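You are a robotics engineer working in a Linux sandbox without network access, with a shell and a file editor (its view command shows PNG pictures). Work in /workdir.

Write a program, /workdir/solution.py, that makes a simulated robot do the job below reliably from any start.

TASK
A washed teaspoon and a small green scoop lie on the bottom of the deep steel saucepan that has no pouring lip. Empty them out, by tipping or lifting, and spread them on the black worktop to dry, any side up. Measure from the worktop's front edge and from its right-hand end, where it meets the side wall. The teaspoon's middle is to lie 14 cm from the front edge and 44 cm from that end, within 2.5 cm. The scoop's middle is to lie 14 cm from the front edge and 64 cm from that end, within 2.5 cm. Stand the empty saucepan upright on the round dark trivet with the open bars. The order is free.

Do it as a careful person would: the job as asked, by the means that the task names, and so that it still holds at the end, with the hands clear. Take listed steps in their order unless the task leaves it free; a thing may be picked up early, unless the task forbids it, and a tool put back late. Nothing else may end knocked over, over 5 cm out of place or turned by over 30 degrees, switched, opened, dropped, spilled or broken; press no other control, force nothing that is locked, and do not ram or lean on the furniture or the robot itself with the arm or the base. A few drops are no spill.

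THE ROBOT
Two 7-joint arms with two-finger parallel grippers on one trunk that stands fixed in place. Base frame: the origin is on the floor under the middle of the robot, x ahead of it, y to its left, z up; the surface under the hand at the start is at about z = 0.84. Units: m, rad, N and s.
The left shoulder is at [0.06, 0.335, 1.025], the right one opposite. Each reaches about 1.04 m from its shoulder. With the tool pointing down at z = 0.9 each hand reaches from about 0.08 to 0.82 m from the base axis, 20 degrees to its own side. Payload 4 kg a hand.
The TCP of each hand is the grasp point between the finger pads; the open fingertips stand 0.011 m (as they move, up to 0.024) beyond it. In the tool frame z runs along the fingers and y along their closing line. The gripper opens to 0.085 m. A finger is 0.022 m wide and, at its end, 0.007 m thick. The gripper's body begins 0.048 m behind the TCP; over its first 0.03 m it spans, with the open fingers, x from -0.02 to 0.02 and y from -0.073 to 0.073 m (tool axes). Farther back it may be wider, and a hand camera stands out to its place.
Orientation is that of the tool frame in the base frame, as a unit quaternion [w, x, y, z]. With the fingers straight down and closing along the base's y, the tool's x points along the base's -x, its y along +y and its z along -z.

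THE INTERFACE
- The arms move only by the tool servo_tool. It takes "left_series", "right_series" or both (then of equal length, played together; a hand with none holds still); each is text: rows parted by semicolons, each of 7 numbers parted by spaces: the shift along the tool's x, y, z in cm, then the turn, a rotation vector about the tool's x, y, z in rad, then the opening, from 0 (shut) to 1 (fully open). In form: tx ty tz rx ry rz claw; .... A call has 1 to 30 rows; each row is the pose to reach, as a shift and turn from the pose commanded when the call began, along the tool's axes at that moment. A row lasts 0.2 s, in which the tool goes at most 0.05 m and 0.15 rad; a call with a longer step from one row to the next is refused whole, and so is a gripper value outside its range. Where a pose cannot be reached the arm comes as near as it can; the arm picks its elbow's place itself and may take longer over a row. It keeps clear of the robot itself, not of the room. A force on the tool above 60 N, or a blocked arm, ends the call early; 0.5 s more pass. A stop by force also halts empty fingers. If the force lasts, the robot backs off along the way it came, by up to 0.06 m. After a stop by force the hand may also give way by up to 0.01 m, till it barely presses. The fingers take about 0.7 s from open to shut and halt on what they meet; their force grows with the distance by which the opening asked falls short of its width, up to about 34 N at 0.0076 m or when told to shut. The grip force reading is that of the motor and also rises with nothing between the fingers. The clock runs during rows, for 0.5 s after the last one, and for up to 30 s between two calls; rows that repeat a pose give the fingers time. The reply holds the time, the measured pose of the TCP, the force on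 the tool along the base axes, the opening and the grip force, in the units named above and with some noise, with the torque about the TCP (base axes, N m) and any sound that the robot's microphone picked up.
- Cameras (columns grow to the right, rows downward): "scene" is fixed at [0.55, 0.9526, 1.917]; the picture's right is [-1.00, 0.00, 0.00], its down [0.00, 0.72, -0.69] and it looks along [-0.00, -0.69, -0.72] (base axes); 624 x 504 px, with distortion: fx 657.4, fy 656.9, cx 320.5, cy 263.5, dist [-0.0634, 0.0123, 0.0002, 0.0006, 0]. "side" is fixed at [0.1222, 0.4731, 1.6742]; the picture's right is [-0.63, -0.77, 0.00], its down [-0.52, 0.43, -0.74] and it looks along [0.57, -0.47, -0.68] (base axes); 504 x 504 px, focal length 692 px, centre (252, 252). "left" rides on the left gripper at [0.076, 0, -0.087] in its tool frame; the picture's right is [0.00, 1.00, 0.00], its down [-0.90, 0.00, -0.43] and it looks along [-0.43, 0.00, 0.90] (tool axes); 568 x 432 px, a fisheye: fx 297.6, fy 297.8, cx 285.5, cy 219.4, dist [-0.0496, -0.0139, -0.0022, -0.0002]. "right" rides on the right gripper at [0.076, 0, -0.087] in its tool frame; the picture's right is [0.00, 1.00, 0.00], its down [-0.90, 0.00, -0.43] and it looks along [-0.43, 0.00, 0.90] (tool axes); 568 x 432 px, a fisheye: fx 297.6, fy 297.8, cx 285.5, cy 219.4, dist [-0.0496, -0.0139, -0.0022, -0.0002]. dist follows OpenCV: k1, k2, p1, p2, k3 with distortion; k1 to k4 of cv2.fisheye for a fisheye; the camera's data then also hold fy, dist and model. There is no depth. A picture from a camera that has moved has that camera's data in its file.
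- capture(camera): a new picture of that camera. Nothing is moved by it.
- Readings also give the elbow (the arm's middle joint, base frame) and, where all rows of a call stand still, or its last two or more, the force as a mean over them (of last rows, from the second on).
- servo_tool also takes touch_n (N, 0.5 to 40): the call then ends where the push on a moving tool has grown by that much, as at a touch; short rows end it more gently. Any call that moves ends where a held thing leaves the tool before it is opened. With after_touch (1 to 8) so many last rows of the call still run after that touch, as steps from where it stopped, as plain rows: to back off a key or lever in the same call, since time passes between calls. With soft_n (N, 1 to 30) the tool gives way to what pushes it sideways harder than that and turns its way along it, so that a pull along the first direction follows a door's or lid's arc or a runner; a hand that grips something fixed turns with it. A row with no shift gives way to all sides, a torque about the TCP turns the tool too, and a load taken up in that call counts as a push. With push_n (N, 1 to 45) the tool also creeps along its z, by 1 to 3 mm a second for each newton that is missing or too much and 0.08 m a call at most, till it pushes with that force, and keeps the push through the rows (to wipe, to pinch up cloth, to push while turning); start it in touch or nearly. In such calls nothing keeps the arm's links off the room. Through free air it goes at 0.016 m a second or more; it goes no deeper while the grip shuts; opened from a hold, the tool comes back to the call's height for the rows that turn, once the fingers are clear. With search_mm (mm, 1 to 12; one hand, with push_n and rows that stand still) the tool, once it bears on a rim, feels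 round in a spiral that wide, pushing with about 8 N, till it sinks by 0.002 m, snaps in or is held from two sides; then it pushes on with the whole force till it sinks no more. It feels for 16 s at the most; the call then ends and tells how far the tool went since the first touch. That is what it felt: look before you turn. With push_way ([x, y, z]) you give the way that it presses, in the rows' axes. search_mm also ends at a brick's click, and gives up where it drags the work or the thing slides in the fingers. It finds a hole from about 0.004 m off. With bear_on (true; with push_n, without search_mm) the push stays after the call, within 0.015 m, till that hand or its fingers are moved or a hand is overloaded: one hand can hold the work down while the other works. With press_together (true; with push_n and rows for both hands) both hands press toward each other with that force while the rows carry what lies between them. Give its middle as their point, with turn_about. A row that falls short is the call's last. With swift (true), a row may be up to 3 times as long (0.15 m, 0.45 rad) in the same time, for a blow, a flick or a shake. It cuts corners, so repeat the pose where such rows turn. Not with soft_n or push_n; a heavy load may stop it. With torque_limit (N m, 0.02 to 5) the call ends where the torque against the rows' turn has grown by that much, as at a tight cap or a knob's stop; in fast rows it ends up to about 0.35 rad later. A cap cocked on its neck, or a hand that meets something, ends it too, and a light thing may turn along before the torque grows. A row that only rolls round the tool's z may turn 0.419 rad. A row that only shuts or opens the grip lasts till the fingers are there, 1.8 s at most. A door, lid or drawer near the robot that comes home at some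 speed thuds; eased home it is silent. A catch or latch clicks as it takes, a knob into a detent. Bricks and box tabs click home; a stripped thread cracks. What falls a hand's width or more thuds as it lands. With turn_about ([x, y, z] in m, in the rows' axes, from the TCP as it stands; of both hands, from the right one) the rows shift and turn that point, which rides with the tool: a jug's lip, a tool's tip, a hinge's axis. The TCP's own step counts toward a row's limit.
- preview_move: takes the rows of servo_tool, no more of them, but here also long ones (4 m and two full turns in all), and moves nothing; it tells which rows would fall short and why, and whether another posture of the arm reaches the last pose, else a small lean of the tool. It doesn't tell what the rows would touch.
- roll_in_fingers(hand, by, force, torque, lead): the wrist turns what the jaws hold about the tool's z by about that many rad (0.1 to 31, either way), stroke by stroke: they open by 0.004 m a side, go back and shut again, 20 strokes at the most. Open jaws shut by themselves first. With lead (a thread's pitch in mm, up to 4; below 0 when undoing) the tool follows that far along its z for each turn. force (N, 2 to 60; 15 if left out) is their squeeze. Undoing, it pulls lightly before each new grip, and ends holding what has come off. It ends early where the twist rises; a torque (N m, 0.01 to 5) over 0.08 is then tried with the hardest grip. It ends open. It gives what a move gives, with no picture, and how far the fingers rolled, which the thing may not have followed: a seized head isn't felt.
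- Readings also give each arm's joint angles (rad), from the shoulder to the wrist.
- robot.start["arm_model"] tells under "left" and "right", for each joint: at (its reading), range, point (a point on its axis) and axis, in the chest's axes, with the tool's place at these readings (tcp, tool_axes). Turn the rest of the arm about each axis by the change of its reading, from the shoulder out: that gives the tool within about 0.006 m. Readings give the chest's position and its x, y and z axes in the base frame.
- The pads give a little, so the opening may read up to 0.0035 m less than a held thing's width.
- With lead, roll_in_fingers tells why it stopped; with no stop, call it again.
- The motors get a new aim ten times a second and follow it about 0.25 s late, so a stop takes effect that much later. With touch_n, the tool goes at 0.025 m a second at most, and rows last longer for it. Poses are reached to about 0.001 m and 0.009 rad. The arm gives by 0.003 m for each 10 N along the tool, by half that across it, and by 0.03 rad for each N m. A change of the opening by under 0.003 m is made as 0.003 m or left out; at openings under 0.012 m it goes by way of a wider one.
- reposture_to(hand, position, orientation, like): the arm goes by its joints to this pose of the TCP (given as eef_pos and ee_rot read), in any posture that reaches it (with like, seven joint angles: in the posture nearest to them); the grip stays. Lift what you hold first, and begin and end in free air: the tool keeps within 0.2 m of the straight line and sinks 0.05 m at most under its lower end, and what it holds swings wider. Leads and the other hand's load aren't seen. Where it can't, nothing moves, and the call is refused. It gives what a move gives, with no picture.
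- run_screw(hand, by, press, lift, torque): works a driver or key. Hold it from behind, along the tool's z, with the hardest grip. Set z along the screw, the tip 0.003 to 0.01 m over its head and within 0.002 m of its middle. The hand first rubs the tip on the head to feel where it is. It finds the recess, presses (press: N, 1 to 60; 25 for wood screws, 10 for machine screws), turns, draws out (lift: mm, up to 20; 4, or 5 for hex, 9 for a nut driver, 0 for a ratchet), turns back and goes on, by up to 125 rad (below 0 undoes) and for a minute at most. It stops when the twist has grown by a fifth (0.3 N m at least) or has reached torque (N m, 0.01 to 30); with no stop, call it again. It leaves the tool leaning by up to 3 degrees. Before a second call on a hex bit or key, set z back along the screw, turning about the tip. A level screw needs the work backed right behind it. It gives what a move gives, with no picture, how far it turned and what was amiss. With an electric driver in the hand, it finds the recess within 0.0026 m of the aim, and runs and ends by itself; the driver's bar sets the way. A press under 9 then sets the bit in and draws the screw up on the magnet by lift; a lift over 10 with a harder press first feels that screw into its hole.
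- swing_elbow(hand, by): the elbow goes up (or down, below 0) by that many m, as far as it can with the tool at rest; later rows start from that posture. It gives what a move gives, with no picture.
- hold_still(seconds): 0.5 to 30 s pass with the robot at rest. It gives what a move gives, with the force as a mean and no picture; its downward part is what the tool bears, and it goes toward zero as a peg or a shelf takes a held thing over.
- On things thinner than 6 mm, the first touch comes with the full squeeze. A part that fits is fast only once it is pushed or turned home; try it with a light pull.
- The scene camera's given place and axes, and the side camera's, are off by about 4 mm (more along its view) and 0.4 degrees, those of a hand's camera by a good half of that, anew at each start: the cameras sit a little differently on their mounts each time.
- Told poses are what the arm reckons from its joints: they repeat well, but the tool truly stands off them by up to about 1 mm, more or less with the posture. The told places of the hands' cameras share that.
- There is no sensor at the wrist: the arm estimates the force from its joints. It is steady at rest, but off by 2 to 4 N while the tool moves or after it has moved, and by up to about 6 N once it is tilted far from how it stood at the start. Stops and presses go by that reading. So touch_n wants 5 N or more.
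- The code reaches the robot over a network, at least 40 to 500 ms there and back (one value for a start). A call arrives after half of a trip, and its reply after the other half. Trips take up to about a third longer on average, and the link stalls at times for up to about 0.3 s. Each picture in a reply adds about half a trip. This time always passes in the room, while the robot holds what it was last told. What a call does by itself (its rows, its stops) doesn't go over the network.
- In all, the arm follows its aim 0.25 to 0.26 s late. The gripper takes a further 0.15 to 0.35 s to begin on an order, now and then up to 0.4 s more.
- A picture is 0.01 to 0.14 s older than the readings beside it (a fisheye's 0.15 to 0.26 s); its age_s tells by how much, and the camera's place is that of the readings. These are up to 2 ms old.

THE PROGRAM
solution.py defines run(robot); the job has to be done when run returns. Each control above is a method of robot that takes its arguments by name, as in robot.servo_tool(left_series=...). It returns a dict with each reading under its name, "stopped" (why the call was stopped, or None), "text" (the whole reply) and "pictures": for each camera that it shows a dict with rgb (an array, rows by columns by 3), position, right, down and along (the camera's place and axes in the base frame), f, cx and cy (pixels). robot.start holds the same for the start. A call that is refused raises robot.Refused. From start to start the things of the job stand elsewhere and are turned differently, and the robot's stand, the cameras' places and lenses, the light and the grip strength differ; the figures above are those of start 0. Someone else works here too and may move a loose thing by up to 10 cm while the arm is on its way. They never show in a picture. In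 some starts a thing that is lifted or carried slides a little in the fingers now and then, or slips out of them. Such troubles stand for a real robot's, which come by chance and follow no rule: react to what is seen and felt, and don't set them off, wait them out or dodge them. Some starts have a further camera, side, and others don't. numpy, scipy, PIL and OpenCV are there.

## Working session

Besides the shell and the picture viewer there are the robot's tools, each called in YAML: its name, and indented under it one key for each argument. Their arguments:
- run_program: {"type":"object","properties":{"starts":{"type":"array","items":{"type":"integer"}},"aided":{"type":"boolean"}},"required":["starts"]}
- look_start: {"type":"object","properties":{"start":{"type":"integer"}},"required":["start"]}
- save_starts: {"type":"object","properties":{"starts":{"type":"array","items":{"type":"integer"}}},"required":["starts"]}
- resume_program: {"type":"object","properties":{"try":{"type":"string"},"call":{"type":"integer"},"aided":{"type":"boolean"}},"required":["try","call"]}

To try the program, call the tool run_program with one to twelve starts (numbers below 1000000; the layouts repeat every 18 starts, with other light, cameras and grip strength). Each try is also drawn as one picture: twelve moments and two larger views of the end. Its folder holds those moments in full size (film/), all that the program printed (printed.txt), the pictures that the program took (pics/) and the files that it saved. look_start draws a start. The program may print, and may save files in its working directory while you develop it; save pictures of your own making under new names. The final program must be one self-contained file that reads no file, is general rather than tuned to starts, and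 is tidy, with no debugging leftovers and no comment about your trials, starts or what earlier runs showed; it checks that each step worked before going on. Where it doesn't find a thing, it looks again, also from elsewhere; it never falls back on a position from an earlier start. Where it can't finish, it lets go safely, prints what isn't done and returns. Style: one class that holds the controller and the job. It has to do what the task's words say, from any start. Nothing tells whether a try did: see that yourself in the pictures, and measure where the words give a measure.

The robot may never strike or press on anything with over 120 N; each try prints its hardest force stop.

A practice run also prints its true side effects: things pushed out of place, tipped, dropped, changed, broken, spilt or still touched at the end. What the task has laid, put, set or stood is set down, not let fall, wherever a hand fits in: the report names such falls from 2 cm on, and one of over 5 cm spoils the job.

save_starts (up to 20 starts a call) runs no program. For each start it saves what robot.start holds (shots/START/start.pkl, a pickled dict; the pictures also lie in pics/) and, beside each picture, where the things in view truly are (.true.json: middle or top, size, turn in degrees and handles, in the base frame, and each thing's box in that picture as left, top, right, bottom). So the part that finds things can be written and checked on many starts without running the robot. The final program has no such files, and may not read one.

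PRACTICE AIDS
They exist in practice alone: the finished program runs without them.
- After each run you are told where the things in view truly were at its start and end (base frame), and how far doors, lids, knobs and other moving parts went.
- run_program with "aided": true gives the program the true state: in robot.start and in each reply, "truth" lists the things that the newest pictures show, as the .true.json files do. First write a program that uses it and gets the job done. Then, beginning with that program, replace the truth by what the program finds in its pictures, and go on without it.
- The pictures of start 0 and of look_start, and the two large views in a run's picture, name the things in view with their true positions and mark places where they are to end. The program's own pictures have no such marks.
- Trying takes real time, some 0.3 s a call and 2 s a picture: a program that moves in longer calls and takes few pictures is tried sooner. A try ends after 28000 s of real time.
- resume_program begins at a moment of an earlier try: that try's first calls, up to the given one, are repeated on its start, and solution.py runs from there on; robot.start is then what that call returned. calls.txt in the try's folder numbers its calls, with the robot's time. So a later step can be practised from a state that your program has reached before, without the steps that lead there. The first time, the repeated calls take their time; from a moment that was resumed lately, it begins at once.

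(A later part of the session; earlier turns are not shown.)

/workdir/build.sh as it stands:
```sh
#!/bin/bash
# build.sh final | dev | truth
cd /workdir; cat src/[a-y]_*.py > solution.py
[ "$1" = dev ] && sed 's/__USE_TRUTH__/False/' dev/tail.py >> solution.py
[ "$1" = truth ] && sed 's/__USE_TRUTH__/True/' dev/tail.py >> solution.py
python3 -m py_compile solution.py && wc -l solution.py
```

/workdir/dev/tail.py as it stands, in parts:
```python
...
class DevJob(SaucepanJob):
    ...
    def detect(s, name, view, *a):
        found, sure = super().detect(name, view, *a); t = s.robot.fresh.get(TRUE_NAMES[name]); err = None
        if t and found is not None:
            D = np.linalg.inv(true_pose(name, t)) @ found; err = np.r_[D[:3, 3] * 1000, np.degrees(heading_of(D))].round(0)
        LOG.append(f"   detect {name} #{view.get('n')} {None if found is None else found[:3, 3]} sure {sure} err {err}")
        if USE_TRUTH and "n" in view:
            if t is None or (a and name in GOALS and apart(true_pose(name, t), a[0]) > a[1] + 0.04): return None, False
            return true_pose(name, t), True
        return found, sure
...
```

```bash
cd /workdir && sed -i 's/> a\[1\] + 0.04/> (a[1] if len(a) > 1 else 0.09) + 0.04/' dev/tail.py && ./build.sh truth && wc -l src/* && cut -c1-250 runs/010_start0/log.txt | head -32
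```

```text
1248 solution.py
  355 src/a_head.py
  174 src/b_see.py
  635 src/c_job.py
 1164 total
   detect pan #None [0.691 0.162 0.836] sure True err [ 1. 12. -4. -0.]
   detect pan #None [0.694 0.152 0.83 ] sure False err [  4.   2. -10.  -0.]
   detect pan #None [0.689 0.148 0.839] sure False err [ -1.  -2.  -1. 168.]
   detect pan #None None sure False err None
   detect trivet #None [ 0.909 -0.038  0.858] sure True err [-1. 16.  0. -1.]
   detect trivet #None [ 0.908 -0.047  0.858] sure True err [-2.  7.  0.  0.]
   detect trivet #None None sure False err None
   detect trivet #None None sure False err None
#1 t12.5 repos l  p[0.329 0.49  1.15 ] F[1.2 0.7 0.3] M[-0.26 -0.06  0.05] w0.0851 q[-0.3  -0.01  0.24  1.53 -0.    1.62  0.02] None []
#2 t16.2 repos r  p[ 0.468 -0.23   1.136] F[-0.4  1.6 -0.8] M[-0.36 -0.06 -0.09] w0.0851 q[ 0.08  0.22  0.06  1.35 -0.29  1.56  1.55] None []
#3 snap right look/survey eye[ 0.469 -0.181  1.24 ] pan[0.773 0.15  0.889]y0.0t0 trivet[ 0.91  -0.054  0.849]y1.0t0 teaspoon[0.71  0.15  0.852]y-90.0t0 scoop[0.66  0.176 0.854]y-90.0t0
#4 t18.0 repos l  p[0.329 0.491 1.15 ] F[1.  0.  0.3] M[-0.16 -0.1   0.  ] w0.0851 q[-0.31 -0.01  0.24  1.53 -0.    1.62  0.02] None []
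#5 t21.0 repos r  p[ 0.512 -0.265  1.136] F[-1.2  0.8 -1.5] M[-0.34 -0.28 -0.23] w0.0851 q[ 0.03  0.19  0.02  1.39 -0.2   1.37  0.79] None []
#6 snap right look/survey eye[ 0.548 -0.23   1.24 ] pan[0.773 0.15  0.889]y0.0t0 trivet[ 0.91  -0.054  0.849]y1.0t0 teaspoon[0.71  0.15  0.852]y-90.0t0 scoop[0.66  0.176 0.854]y-90.0t0
#7 t22.7 repos l  p[0.329 0.491 1.15 ] F[ 1.  -0.1  0. ] M[-0.14 -0.01  0.04] w0.0851 q[-0.31 -0.01  0.24  1.53 -0.    1.62  0.02] None []
#8 t25.3 repos r  p[ 0.823 -0.087  0.987] F[-1.8 -0.6 -1.8] M[-0.02 -0.52 -0.12] w0.0851 q[ 0.26  0.86  0.03  0.91 -0.25  0.8   0.4 ] None []
#9 snap right look/find eye[ 0.833 -0.082  1.102] pan[0.773 0.15  0.889]y0.0t0 trivet[ 0.91  -0.054  0.849]y1.0t0 teaspoon[0.71  0.15  0.852]y-90.0t0 scoop[0.66  0.176 0.854]y-90.0t0
   detect trivet #9 [ 0.907 -0.054  0.858] sure True err [-3.  0.  0. -2.]
#10 t29.5 repos r  p[ 0.372 -0.335  1.15 ] F[-0.6 -0.6 -1. ] M[-0.06 -0.08 -0.13] w0.0851 q[ 0.01 -0.01  0.03  1.53  0.    1.61  0.02] None []
#11 t32.5 repos l  p[0.648 0.188 1.033] F[ 1.9 -0.9  0.1] M[-0.21  0.19  0.09] w0.0851 q[ 0.18  0.54 -0.01  1.21 -0.09  1.14  0.36] None []
#12 snap left look/find eye[0.691 0.164 1.138] pan[0.773 0.15  0.889]y0.0t0 trivet[ 0.91  -0.054  0.849]y1.0t0 teaspoon[0.71  0.15  0.852]y-90.0t0 scoop[0.66  0.176 0.854]y-90.0t0
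   detect pan #12 [0.689 0.154 0.837] sure True err [-1.  4. -3. -0.]
   detect teaspoon #12 [0.708 0.156 0.845] sure True err [6. 2. 0. 3.]
   detect scoop #12 [0.659 0.179 0.845] sure True err [3. 1. 0. 0.]
#12 fetch teaspoon/l tilt6 ln-6 o25 w7 gap12
#13 t39.9 repos l  p[0.708 0.16  0.983] F[ 1.1 -0.1 -0.3] M[-0.15  0.22  0.21] w0.0851 q[ 0.26  0.88 -0.02  0.7   0.04  1.46  1.3 ] None []
#14 t41.5 servo l  p[0.708 0.16  0.983] F[ 1.1 -0.1 -0.2] M[-0.16  0.23  0.22] w0.0248 q[ 0.26  0.88 -0.02  0.7   0.04  1.46  1.3 ] None ["left joints allow a turn about the tool's z of: [1.92, -4.712]"]
#15 snap left check_pan/fetch eye[0.699 0.085 1.071] pan[0.773 0.15  0.889]y0.0t0 trivet[ 0.91  -0.054  0.849]y1.0t0 teaspoon[0.71  0.15  0.852]y-90.0t0 scoop[0.66  0.176 0.854]y-90.0t0
   detect teaspoon #15 [0.712 0.152 0.845] sure True err [ 2. -2.  0.  0.]
Traceback (most recent call last):
  File "solution.py", line 1243, in run
    job.work()
```

run_program:
  starts: [0]
  aided: true

```text
start 0: the program ran to its end; ended at 243 s after 106 calls; force stops 0; side effects: none; picture: runs/011_start0/film.png
truly, at the start (base frame, m): teaspoon middle [0.71, 0.15, 0.852], turned -90.0 degrees; black stone worktop top [0.69, 0.4, 0.84], turned -90.0 degrees; measuring scoop middle [0.66, 0.176, 0.854], turned -90.0 degrees; saucepan middle [0.773, 0.15, 0.889], turned 0.0 degrees; trivet middle [0.91, -0.054, 0.849], turned 1.0 degrees; jar lid middle [0.645, 0.408, 0.943], turned -90.0 degrees; kettle plug middle [0.476, -0.457, 1.028], turned 180.0 degrees; milk powder jar middle [0.645, 0.408, 0.894], turned -90.0 degrees; dish cloth middle [0.453, -0.338, 0.843], its own corners [[0.369, -0.248, 0.843], [0.363, -0.417, 0.843], [0.532, -0.424,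 0.844], [0.537, -0.255, 0.843]], 100% lying open; side wall socket switch middle [0.522, -0.467, 1.04], turned to 0.0 degrees (shut 0.0, open 10.0)
truly, at the end (base frame, m): teaspoon middle [0.489, -0.052, 0.847], turned -91.0 degrees; black stone worktop top [0.69, 0.4, 0.84], turned -90.0 degrees; measuring scoop middle [0.49, 0.149, 0.849], turned -91.0 degrees; saucepan middle [0.827, -0.072, 0.907], turned -170.0 degrees; trivet middle [0.91, -0.054, 0.849], turned 1.0 degrees; kettle plug middle [0.476, -0.457, 1.028], turned 180.0 degrees; side wall socket switch middle [0.522, -0.467, 1.04], turned to 0.0 degrees (shut 0.0, open 10.0); dish cloth middle [0.453, -0.338, 0.843], its own corners [[0.369, -0.248, 0.843], [0.363, -0.417, 0.843], [0.532, -0.424, 0.844], [0.537, -0.255, 0.843]], 100% lying open; jar lid middle [0.645, 0.408, 0.943], turned -90.0 degrees; kettle base middle [0.62, -0.365, 0.852], turned -28.0 degrees; kettle cord middle [0.634, -0.459, 0.864]; milk powder jar middle [0.645, 0.408, 0.894], turned -90.0 degrees
truly, parts that move: side wall socket switch turns from 0 (shut) to 10 (open) degrees: 0 at the start, 0 to 0 on the way, 0 at the end; top drawer slides from 0 (shut) to 567 (open) mm: 0 at the start, 0 to 0 on the way, 0 at the end; left food cupboard door turns from 0 (shut) to 108 (open) degrees: 0 at the start, 0 to 0 on the way, 0 at the end
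#12 fetch teaspoon/l tilt6 ln-6 o25 w7 gap12
#30 fetch scoop/l tilt12 ln12 o46 w28 gap7
#48 turn/l at-170 tilt12 by-147 to[0.69 0.15]
#63 carry/l by-24
#72 STOP stopped in row 6 (left hand): the held thing left the tool; the commanded pose is now the measured one
Looking again: the left hand stopped short (stopped in row 6 (left hand): the held thing left the tool; the commanded pose is now the measured one).
#80 carry/l by-24
All is in place.
```

```bash
cd /workdir; wc -l src/*.py dev/*.py; cat src/a_head.py
```

```text
  355 src/a_head.py
  174 src/b_see.py
  635 src/c_job.py
   25 dev/e1.py
   25 dev/e2.py
   34 dev/e3.py
    9 dev/e4.py
   23 dev/e5.py
   28 dev/e6.py
   78 dev/fake.py
   35 dev/harness.py
  112 dev/lib.py
   15 dev/mont.py
   84 dev/tail.py
 1632 total
"""Lifts a teaspoon and a scoop out of a saucepan, lays them out, and stands the pan on a trivet.

Poses are 4 x 4 matrices in the robot's base frame, and most helpers take whole arrays of them.
The worktop's frame has its origin in the front right corner, x pointing to the back wall and y
along the front edge. The pan's frame has its origin under its middle and x along the handle.
A utensil's frame has its origin under its middle and x pointing from the bowl to the handle.
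"""
import cv2
import numpy as np
from scipy.ndimage import distance_transform_edt
from scipy.spatial.transform import Rotation

HANDS = ("left", "right")
FULL_OPENING = 0.085
CAMERA_PLACE = (0.076, 0.0, -0.087)
CAMERA_PITCH = 0.443
WRIST_TO_TCP = 0.31
LINK_RADIUS = 0.055

TOP, DEPTH = 0.84, 0.70
CUPBOARD_FRONT, CUPBOARD_BOTTOM = 0.35, 0.55
WALL_FITTINGS = 0.045
CLUTTER_HEIGHT = 0.13
CELL = 0.01

PAN_RADIUS, PAN_INSIDE, PAN_FLOOR_RADIUS = 0.090, 0.083, 0.078
PAN_HEIGHT, PAN_FLOOR = 0.096, 0.005
HANDLE_END = 0.256
TRIVET_RADIUS, TRIVET_HEIGHT = 0.090, 0.018
BAR_PITCH, BAR_WIDTH = 0.0205, 0.008

GOALS = {"teaspoon": (0.14, 0.44), "scoop": (0.14, 0.64)}
LENGTHS = {"teaspoon": 0.14, "scoop": 0.08}
UTENSIL_HEIGHT = 0.012
# Where a utensil can be taken: place along it, width there, greatest skew of the jaws, cost.
GRIPS = {
    "teaspoon": [(0.01, 0.007, 0.15, 0.0), (-0.01, 0.005, 0.15, 0.3), (0.03, 0.008, 0.15, 0.5)],
    "scoop": [(-0.026, 0.028, 0.6, 0.0), (0.005, 0.012, 0.15, 0.5)],
}


def vec(x, y, z):
    return np.stack(np.broadcast_arrays(x, y, z), -1).astype(float)


def pose(position=(0, 0, 0), turn=(0, 0, 0)):
    """Poses from positions and rotation vectors."""
    position, turn = np.broadcast_arrays(np.asarray(position, float), np.asarray(turn, float))
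    result = np.zeros(position.shape[:-1] + (4, 4))
    matrices = Rotation.from_rotvec(turn.reshape(-1, 3).copy()).as_matrix()
    result[..., :3, :3] = matrices.reshape(position.shape + (3,))
    result[..., :3, 3] = position
    result[..., 3, 3] = 1
    return result


def shift(x=0, y=0, z=0):
    return pose(vec(x, y, z))


def flat(x, y, z, heading=0):
    return pose(vec(x, y, z), vec(0, 0, heading))


def aim(heading, tilt=0, lean=0):
    """The tool pointing down with its camera toward the heading, tilted that way, leant sideways."""
    down = flat(0, 0, 0, heading) @ pose(turn=(np.pi, 0, 0))
    return down @ pose(turn=vec(0, tilt, 0)) @ pose(turn=vec(lean, 0, 0))


# The tool in the pan's frame. Taken like this, the handle's end bears against the palm.
HANDLE_HOLD = shift(0.135, 0, 0.086) @ aim(np.pi, np.radians(50))
RIM_HOLD = (0.0845, 0.0, 0.065)


def turn_of(poses):
    vectors = Rotation.from_matrix(poses[..., :3, :3].reshape(-1, 3, 3)).as_rotvec()
    return vectors.reshape(poses.shape[:-2] + (3,))


def heading_of(poses):
    return np.arctan2(poses[..., 1, 0], poses[..., 0, 0])


def wrap(angle):
    return (angle + np.pi) % (2 * np.pi) - np.pi


def apart(first, second):
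    """The level distance between poses."""
    return np.linalg.norm(first[..., :2, 3] - second[..., :2, 3], axis=-1)


def carry(poses, points):
    """Points given in the frames of poses, in the base frame."""
    return points @ np.swapaxes(poses[..., :3, :3], -1, -2) + poses[..., None, :3, 3]


def inside(frame, points):
    """Points of the base frame, in another frame."""
    return (points - frame[:3, 3]) @ frame[:3, :3]


def between(first, second, shares):
    """Poses on the straight way from one pose to another, along a new axis."""
    first, second = np.broadcast_arrays(first, second)
    step = np.linalg.inv(first) @ second
    shares = np.asarray(shares)[:, None]
    steps = pose(step[..., None, :3, 3] * shares, turn_of(step)[..., None, :] * shares)
    return first[..., None, :, :] @ steps


def combinations(*choices):
    return [axis.ravel() for axis in np.meshgrid(*choices, indexing="ij")]


def circle(radius, height, count=48):
    angles = np.arange(count) * 2 * np.pi / count
    return vec(radius * np.cos(angles), radius * np.sin(angles), height)


def block_gap(*excesses):
    """The signed distance from a block, given how far a point lies beyond each of its faces."""
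    excesses = np.stack(np.broadcast_arrays(*excesses))
    return np.linalg.norm(np.maximum(excesses, 0), axis=0) + np.minimum(excesses.max(0), 0)


def hand_blocks(opening):
    """The gripper with its camera as convex blocks, each given by the corners of two end faces."""
    half = opening / 2
    link = np.arcsin((half - 0.0057) / 0.0575)
    crank = 0.699 - link
    tip = 0.0575 * np.cos(link) - 0.033
    knuckle_y = 0.0366 + 0.0315 * np.cos(crank) + 0.0041 * np.sin(crank)
    knuckle_z = -0.0835 + 0.0315 * np.sin(crank) - 0.0041 * np.cos(crank)
    finger = np.array([
        (tip, -0.011, 0.011, half, half + 0.0075),
        (tip - 0.025, -0.011, 0.011, half, half + 0.009),
        (tip - 0.037, -0.0135, 0.0135, half, half + 0.018),
        (tip - 0.048, -0.0135, 0.0135, half, half + 0.0315),
        (min(knuckle_z, tip - 0.06), -0.0135, 0.0135, 0.0, knuckle_y),
        (knuckle_z - 0.01, -0.0135, 0.0135, 0.0, knuckle_y - 0.003),
    ])
    body = [(-0.048, -0.02, 0.02, -0.03, 0.03), (-0.085, -0.03, 0.03, -0.04, 0.04),
            (-0.1, -0.04, 0.04, -0.04, 0.04), (-0.2, -0.045, 0.045, -0.045, 0.045)]
    camera = [(-0.08, 0.062, 0.092, -0.022, 0.022), (-0.115, 0.03, 0.1, -0.022, 0.022),
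              (-0.14, 0.0, 0.085, -0.045, 0.045), (-0.17, 0.0, 0.085, -0.045, 0.045)]
    plug = [(-0.085, -0.055, 0.0, -0.02, 0.02), (-0.12, -0.055, 0.0, -0.02, 0.02)]
    blocks = []
    for part in (finger, finger * (1, 1, 1, -1, -1), body, camera, plug):
        faces = [[(x0, y0, z), (x1, y0, z), (x1, y1, z), (x0, y1, z)] for z, x0, x1, y0, y1 in part]
        blocks += zip(faces, faces[1:])
    return np.array(blocks)


def hand_points(opening):
    """Points along the edges of the hand's blocks."""
    blocks = hand_blocks(opening)
    faces = np.concatenate([blocks, (blocks + np.roll(blocks, 1, axis=2)) / 2], axis=2)
    points = np.concatenate([faces, faces.mean(1, keepdims=True)], axis=1).reshape(-1, 3)
    return np.unique(points.round(4), axis=0)


def handle_top(radius):
    return 0.077 + 0.18 * (radius - 0.135)


def handle_edge(side):
    radius = np.linspace(0.105, HANDLE_END - 0.012, 16)
    return vec(radius, side * (0.010 + 0.025 * (radius - 0.135)), handle_top(radius))


def pan_blocks():
    """Points that span the pan's body, and points that span its handle."""
    body = np.vstack([circle(PAN_RADIUS, PAN_HEIGHT), circle(PAN_INSIDE, 0.0)])
    ends = [(radius, side, handle_top(radius) - drop) for radius in (PAN_INSIDE, HANDLE_END)
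            for side in (-0.013, 0.013) for drop in (0.0, 0.008)]
    return body, np.vstack([handle_edge(-1), handle_edge(1), ends])


def pan_gap(pan, points):
    """How far points are from the pan's wall and handle and from the room under these."""
    x, y, z = np.moveaxis(inside(pan, points), -1, 0)
    radius = np.hypot(x, y)
    inner = np.minimum(PAN_FLOOR_RADIUS + 0.15 * z, PAN_INSIDE)
    wall = block_gap(np.maximum(inner - radius, radius - PAN_RADIUS), z - PAN_HEIGHT)
    handle = block_gap(np.maximum(PAN_RADIUS - x, x - HANDLE_END), np.abs(y) - 0.013,
                       z - handle_top(x))
    return np.minimum(wall, handle)


def utensil_points(name):
    """Points round a utensil's underside."""
    along, across = combinations(np.linspace(-0.5, 0.5, 15) * LENGTHS[name], (-1, 0, 1))
    return vec(along, across * np.where(along < -0.15 * LENGTHS[name], 0.013, 0.005), 0.0)


def outline(*strokes):
    """Points and outward normals along strokes that run anticlockwise round a shape."""
    points = np.vstack(strokes)
    tangents = np.vstack([np.gradient(stroke, axis=0) for stroke in strokes])
    normals = vec(tangents[:, 1], -tangents[:, 0], 0.0)
    return points, normals / np.linalg.norm(normals, axis=1, keepdims=True)


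def rim_outline():
    return outline(circle(PAN_RADIUS, PAN_HEIGHT, 96))


def handle_outline():
    return outline(handle_edge(-1), handle_edge(1)[::-1])


def trivet_outline():
    ring = TRIVET_RADIUS - BAR_WIDTH
    strokes = [circle(TRIVET_RADIUS, 0.0, 96), circle(ring, 0.0, 48)[::-1]]
    for middle in np.arange(-3, 4) * BAR_PITCH:
        reach = np.sqrt(ring ** 2 - middle ** 2) - BAR_WIDTH
        along = np.linspace(-reach, reach, 12)
        strokes += [vec(-side * along, middle + side * BAR_WIDTH / 2, 0.0) for side in (-1, 1)]
    return outline(*strokes)


def spoon_outlines():
    """The outline of the teaspoon's bowl, and that of its handle."""
    bowl = circle(1.0, 0.0, 36)[2:-1] * (0.0225, 0.014, 0.0) + (-0.0475, 0.0, UTENSIL_HEIGHT)
    along = np.linspace(-0.02, 0.066, 30)
    edge = vec(along, 0.0026 + 0.024 * along.clip(0), 0.008)
    return outline(bowl), outline(edge * (1, -1, 1), edge[::-1])


def make_view(picture):
    """A picture with its camera's model, as log brightness, greenness and a mask of what shows."""
    u, _, vt = np.linalg.svd([picture["right"], picture["down"], picture["along"]])
    rgb = cv2.GaussianBlur(np.asarray(picture["rgb"], np.float32), (0, 0), 0.7)
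    bright = rgb[rgb.mean(2) >= np.percentile(rgb.mean(2), 70)] + 1
    red, green, blue = np.moveaxis(rgb / np.median(bright / bright[:, 1:2], axis=0), -1, 0)
    greenness = np.minimum(green - red, 1.6 * green - 0.8 * (red + blue)) / np.sqrt(green + 20)
    return {
        "place": np.asarray(picture["position"], float),
        "axes": u @ vt,
        "focal": np.array([picture["f"], picture.get("fy", picture["f"])]),
        "centre": np.array([picture["cx"], picture["cy"]]),
        "lens": np.asarray(picture.get("dist", np.zeros(5)), float),
        "fisheye": picture.get("model") == "fisheye",
        "grey": np.log(rgb.mean(2) + 10),
        "green": greenness.astype(np.float32),
        "clear": np.ones(rgb.shape[:2], np.uint8),
    }


def project(view, points):
    """The pixels of points, and whether these lie within the lens's field."""
    x, y, z = np.moveaxis((points - view["place"]) @ view["axes"].T, -1, 0)
    lens, radius = view["lens"], np.hypot(x, y) + 1e-9
    angle = np.arctan2(radius, z)
    if view["fisheye"]:
        bent = np.minimum(angle, 1.3)
        bent = bent * np.polyval([*lens[3::-1], 1], bent ** 2)
    else:
        bent = np.tan(np.minimum(angle, 0.9))
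        bent = bent * np.polyval([lens[4], lens[1], lens[0], 1], bent ** 2)
    pixels = np.stack([x, y], -1) * (bent / radius)[..., None] * view["focal"] + view["centre"]
    return pixels, angle < 0.95


def sample(view, channel, points):
    """A channel's values at a 2-d array of points, and which of these show in the picture."""
    pixels, in_field = project(view, points)
    pixels = pixels.astype(np.float32)
    values = cv2.remap(view[channel], pixels, None, cv2.INTER_LINEAR, None, cv2.BORDER_REPLICATE)
    return values, in_field & (cv2.remap(view["clear"], pixels, None, cv2.INTER_NEAREST) > 0)


def silhouette(view, blocks, margin=0):
    """The pixels that convex blocks cover, widened by a margin in pixels."""
    covered = np.zeros_like(view["clear"])
    for block in blocks:
        points = block.reshape(-1, 3)
        points = points[(points - view["place"]) @ view["axes"][2] > 0.01]
        if len(points) > 2:
            corners = project(view, points)[0].round().astype(np.int32)
            cv2.fillConvexPoly(covered, cv2.convexHull(corners), 1)
    return cv2.dilate(covered, np.ones((2 * margin + 1,) * 2, np.uint8))


def without(view, blocks, margin=3):
    return {**view, "clear": view["clear"] & (1 - silhouette(view, blocks, margin))}


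def level_grid(frame, reach_x, reach_y, cell):
    """A 2-d array of points in a frame's level plane."""
    x, y = np.meshgrid(np.arange(*reach_x, cell), np.arange(*reach_y, cell), indexing="ij")
    return carry(frame, vec(x, y, 0.0))


def edges(view, grid):
    """The slope of brightness over a grid, as complex numbers up to size 1, and where it is known."""
    grey, seen = sample(view, "grey", grid)
    grey = cv2.GaussianBlur(grey, (0, 0), 0.8)
    seen = cv2.erode(seen.astype(np.uint8), np.ones((5, 5), np.uint8)).astype(np.float32)
    slope = np.gradient(grey, axis=0) + 1j * np.gradient(grey, axis=1)
    return seen * slope / np.hypot(np.abs(slope), 0.12), seen


def fine_lines(view, grid):
    """Like edges, but for sharp detail of either contrast: the slope's angle is doubled."""
    grey, seen = sample(view, "grey", grid)
    detail = cv2.GaussianBlur(grey, (0, 0), 0.5) - cv2.GaussianBlur(grey, (0, 0), 2.0)
    seen = cv2.erode(seen.astype(np.uint8), np.ones((3, 3), np.uint8)).astype(np.float32)
    square = (np.gradient(detail, axis=0) + 1j * np.gradient(detail, axis=1)) ** 2
    real, imag, size = (cv2.GaussianBlur(part, (0, 0), 0.8)
                        for part in (square.real, square.imag, np.abs(square)))
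    return seen * (real + 1j * imag) / (size + 0.025 ** 2), seen


def match_map(field, seen, shape, heading, cell, order):
    """For each grid cell, how well an outline put there follows a field's slopes, from -1 to 1."""
    turn = np.exp(1j * heading)
    places = shape[0] @ (1, 1j, 0) * turn / cell
    slopes = (shape[1] @ (-1, -1j, 0) * turn) ** order
    reach = int(np.abs(places).max()) + 2
    cells = tuple(np.round([places.real, places.imag]).astype(int) + reach)

    def gather(image, weights):
        kernel = np.zeros((2 * reach + 1,) * 2, np.float32)
        np.add.at(kernel, cells, weights)
        return cv2.filter2D(image.astype(np.float32), -1, kernel, borderType=cv2.BORDER_CONSTANT)

    total = gather(field.real, slopes.real) + gather(field.imag, slopes.imag)
    return total / np.maximum(gather(seen, 1.0), 0.6 * len(places))


def outline_fit(views, shape, poses, width):
    """How well an outline at each of some poses parts a bright inside from a dark outside."""
    points, normals = shape
    total = count = 0
    for view in views:
        inner, inner_seen = sample(view, "grey", carry(poses, points - width * normals))
        outer, outer_seen = sample(view, "grey", carry(poses, points + width * normals))
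        step = np.tanh((inner - outer) / 0.4)
        total += (step * inner_seen * outer_seen).sum(-1)
        count += (inner_seen & outer_seen).sum(-1)
    return total / np.maximum(count, 0.4 * len(points))


def polish(score, start, spread, rounds=10):
    """The pose near a start that scores best; spread gives the freedom in 3 shifts and 3 turns."""
    random = np.random.default_rng(0)
    middle, spread = np.zeros(6), np.asarray(spread, float)
    for _ in range(rounds):
        steps = middle + spread * random.standard_normal((300, 6))
        best = steps[np.argsort(-score(start @ pose(steps[:, :3], steps[:, 3:])))[:25]]
        middle, spread = best.mean(0), 0.3 * spread + 0.7 * best.std(0)
    return start @ pose(middle[:3], middle[3:])
```

```bash
cd /workdir; cat src/b_see.py
```

```text
def search_worktop(views):
    """The worktop's frame, roughly, from the lines where its dark top ends; None if unclear."""
    cell = 0.006
    grid = level_grid(flat(0, 0, TOP), (-0.6, 1.5), (-1.5, 1.5), cell)
    spots, slopes = [], []
    for view in views:
        field, _ = edges(view, grid)
        grey, seen = sample(view, "grey", grid)
        darkest = cv2.erode(cv2.blur(grey, (3, 3)), np.ones((5, 5), np.uint8))
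        if seen.any():
            keep = (np.abs(field) > 0.3) & (darkest < np.percentile(grey[seen], 25) + 0.4)
            spots += list(grid[keep] @ (1, 1j, 0))
            slopes += list(field[keep])
    spots, slopes = np.array(spots), np.array(slopes)

    def lengths(outward, offsets):
        """How much edge, dark side inward, lies on each of some parallel lines."""
        slope = slopes / outward
        keep = slope.real > 3 * np.abs(slope.imag)
        bins = np.append(offsets, offsets[-1] + cell) - cell / 2
        votes = np.histogram((spots[keep] / outward).real, bins, weights=slope.real[keep])[0]
        return cell * np.convolve(votes, (0.25, 0.5, 0.25), "same")

    fronts, ends = np.arange(0.12, 0.7, cell), np.arange(0.15, 1.3, cell)
    fits = []
    for heading in np.radians(np.arange(-80, 81)):
        inward = np.exp(1j * heading)
        front, end = lengths(-inward, -fronts[::-1])[::-1], lengths(-1j * inward, ends)
        both = front + lengths(inward, fronts + DEPTH)
        fits.append((both.max() + end.max(), min(front[both.argmax()], end.max()),
                     heading, fronts[both.argmax()], ends[end.argmax()]))
    _, shortest, heading, front, end = max(fits)
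    return flat(0, 0, TOP, heading) @ shift(front, -end) if shortest > 0.3 else None


def refine_worktop(views, frame):
    """The worktop's frame fitted to its edges in close views; None if these don't show enough."""
    across = np.arange(-0.035, 0.035, 0.001)
    sides = [(vec(0, np.arange(0.05, 1.0, 0.005), 0), vec(-1, 0, 0)),
             (vec(np.arange(0.04, DEPTH - 0.04, 0.005), 0, 0), vec(0, -1, 0))]
    rows = []
    for side, (line, outward) in enumerate(sides):
        for view in views:
            eye = inside(frame, view["place"])
            # From outside, the slab's face shows, and its lower edge is not the one to measure from.
            if eye @ outward > -0.02:
                continue
            grey, seen = sample(view, "grey", carry(frame, line[:, None] + across[:, None] * outward))
            grey = cv2.blur(grey, (1, 5))
            rise = np.gradient(np.exp(grey), axis=1)
            found = rise[:, 6:-6].argmax(1) + 6
            index = np.arange(len(line))
            distance = np.linalg.norm(line - eye, axis=1)
            good = seen.all(1) & (grey[index, found + 4] > grey[index, found - 4] + 0.15)
            good &= distance < 0.65
            rows += [(side, *outward[:2], np.cross(point, outward)[2], offset)
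                     for point, offset in zip(line[good], across[found[good]])]
    rows = np.array(rows).reshape(-1, 5)
    side, terms, offsets = rows[:, 0], rows[:, 1:4], rows[:, 4]
    fit = np.zeros(3)
    for scale in (0.02, 0.01, 0.006, 0.004, 0.003, 0.003):
        weights = 1 / (1 + ((terms @ fit - offsets) / scale) ** 2)
        fit = np.linalg.lstsq(terms * weights[:, None], offsets * weights, rcond=None)[0]
    agreeing = side[np.abs(terms @ fit - offsets) < 0.004]
    if min(np.sum(agreeing == 0), np.sum(agreeing == 1)) < 30:
        return None
    return frame @ flat(fit[0], fit[1], 0, fit[2])


def best_match(view, frame, shapes, headings, cell, reach=((0, DEPTH), (0, 1.3)), order=1):
    """The best place in a level plane for a shape of one or more outlines, and its score."""
    grid = level_grid(frame, *reach, cell)
    field, seen = (edges if order == 1 else fine_lines)(view, grid)
    best = (-1.0, frame)
    for heading in headings:
        scores = np.min([match_map(field, seen, shape, heading, cell, order) for shape in shapes], 0)
        spot = np.unravel_index(scores.argmax(), scores.shape)
        if scores[spot] > best[0]:
            best = (scores[spot], flat(*grid[spot], heading_of(frame) + heading))
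    return best


def fit_pan(views, start, spread, score=None):
    """The pan's pose near a start, fitted to its rim and handle, and how well each of them fits."""
    rim, handle = rim_outline(), handle_outline()
    to_rim = shift(z=PAN_HEIGHT)
    found = start @ to_rim
    for width, share in ((0.004, 1.0), (0.0015, 0.3)):
        def score(poses):
            poses = poses @ np.linalg.inv(to_rim)
            return outline_fit(views, rim, poses, width) + 0.3 * outline_fit(views, handle, poses, 2 * width)
        found = polish(score, found, share * np.array(spread))
    found = (found @ np.linalg.inv(to_rim))[None]
    return found[0], outline_fit(views, rim, found, 0.002)[0], outline_fit(views, handle, found, 0.004)[0]


def detect_pan(view, worktop):
    """The pose of a level pan anywhere in a view, and how well its rim and its handle fit."""
    fits = []
    for height in (0.0, TRIVET_HEIGHT):
        _, rim = best_match(view, worktop @ shift(z=height + PAN_HEIGHT), [rim_outline()], [0.0], 0.004)
        poses = rim @ flat(0, 0, -PAN_HEIGHT, np.radians(np.arange(0, 360, 1.5)))
        start = poses[outline_fit([view], handle_outline(), poses, 0.005).argmax()]
        fits.append(fit_pan([view], start, (0.004, 0.004, 0.006, 0, 0, 0.03)))
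    return max(fits, key=lambda fit: fit[1])


def detect_trivet(view, worktop):
    """The pose of the trivet's top anywhere in a view, and how well its ring and bars fit."""
    shape = trivet_outline()
    _, found = best_match(view, worktop @ shift(z=TRIVET_HEIGHT), [shape],
                          np.radians(np.arange(0, 180, 5)), 0.003)
    found = polish(lambda poses: outline_fit([view], shape, poses, 0.003), found,
                   (0.002, 0.002, 0, 0, 0, 0.04), 6)
    return found, outline_fit([view], shape, found[None], 0.003)[0]


def floor_and_worktop(view, pan):
    """The view without the pan's wall and handle."""
    floor = silhouette(view, [carry(pan, circle(PAN_FLOOR_RADIUS + 0.001, PAN_FLOOR + UTENSIL_HEIGHT))])
    mouth = silhouette(view, [carry(pan, circle(PAN_INSIDE, PAN_HEIGHT))])
    outside = without(view, [carry(pan, block) for block in pan_blocks()], 5)
    return {**view, "clear": outside["clear"] | (view["clear"] & floor & mouth)}


def detect_teaspoon(view, near, reach):
    """The teaspoon's pose within reach of a place, and how well its bowl and handle fit."""
    green = cv2.dilate((cv2.blur(view["green"], (5, 5)) > 1.0).astype(np.uint8), np.ones((9, 9), np.uint8))
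    view = {**view, "clear": view["clear"] & (1 - green)}
    window = ((-reach - 0.07, reach + 0.07),) * 2
    score, found = best_match(view, near @ shift(z=UTENSIL_HEIGHT), spoon_outlines(),
                              np.radians(np.arange(0, 360, 3)), 0.0015, window, order=2)
    return found @ shift(z=-UTENSIL_HEIGHT), score


def detect_scoop(view, near, reach):
    """The scoop's pose within reach of a place, and how like it the greenest patch there is."""
    cell = 0.001
    grid = level_grid(near @ shift(z=UTENSIL_HEIGHT), *((-reach - 0.04, reach + 0.04),) * 2, cell)
    green, seen = sample(view, "green", grid)
    green = cv2.GaussianBlur(green * seen, (0, 0), 1.0)
    peak = cv2.blur(green, (9, 9)).max()
    mask = (green > 0.4 * peak).astype(np.uint8)
    count, labels = cv2.connectedComponents(cv2.morphologyEx(mask, cv2.MORPH_CLOSE, np.ones((7, 7), np.uint8)))
    if count < 2:
        return near, 0.0
    patch = labels == 1 + np.bincount(labels.ravel(), green.ravel())[1:].argmax()
    depth = distance_transform_edt(patch) * cell
    bowl = grid[depth > 0.8 * depth.max()].mean(0)
    handle = grid[patch] - bowl
    length = np.linalg.norm(handle, axis=1)
    if not (0.007 < depth.max() < 0.02 and 0.03 < length.max() < 0.085):
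        return near, 0.0
    heading = np.arctan2(*handle[length > 0.022].mean(0)[1::-1])
    return flat(*bowl[:2], near[2, 3], heading) @ shift(-GRIPS["scoop"][0][0]), min(peak / 2, 1.0)


def clutter_gaps(views, worktop, pan):
    """For a grid over the worktop, the distance to the nearest place where something else stands."""
    grid = level_grid(worktop, (-0.3, DEPTH), (0, 1.4), CELL)
    bare, covered = np.zeros((2, *grid.shape[:2]), bool)
    x, y, _ = np.moveaxis(inside(worktop, grid), -1, 0)
    for view in views:
        grey, seen = sample(without(view, [carry(pan, block) for block in pan_blocks()], 8), "grey", grid)
        seen &= (x > 0.01) & (x < DEPTH - 0.03) & (y > 0.03)
        if seen.any():
            dark = grey < np.median(grey[seen]) + 0.7
            bare |= seen & dark
            covered |= seen & ~dark
    taken = cv2.morphologyEx((covered & ~bare).astype(np.uint8), cv2.MORPH_OPEN, np.ones((3, 3), np.uint8))
    taken[-1, -1] = 1
    return (distance_transform_edt(1 - taken) - 1) * CELL
```

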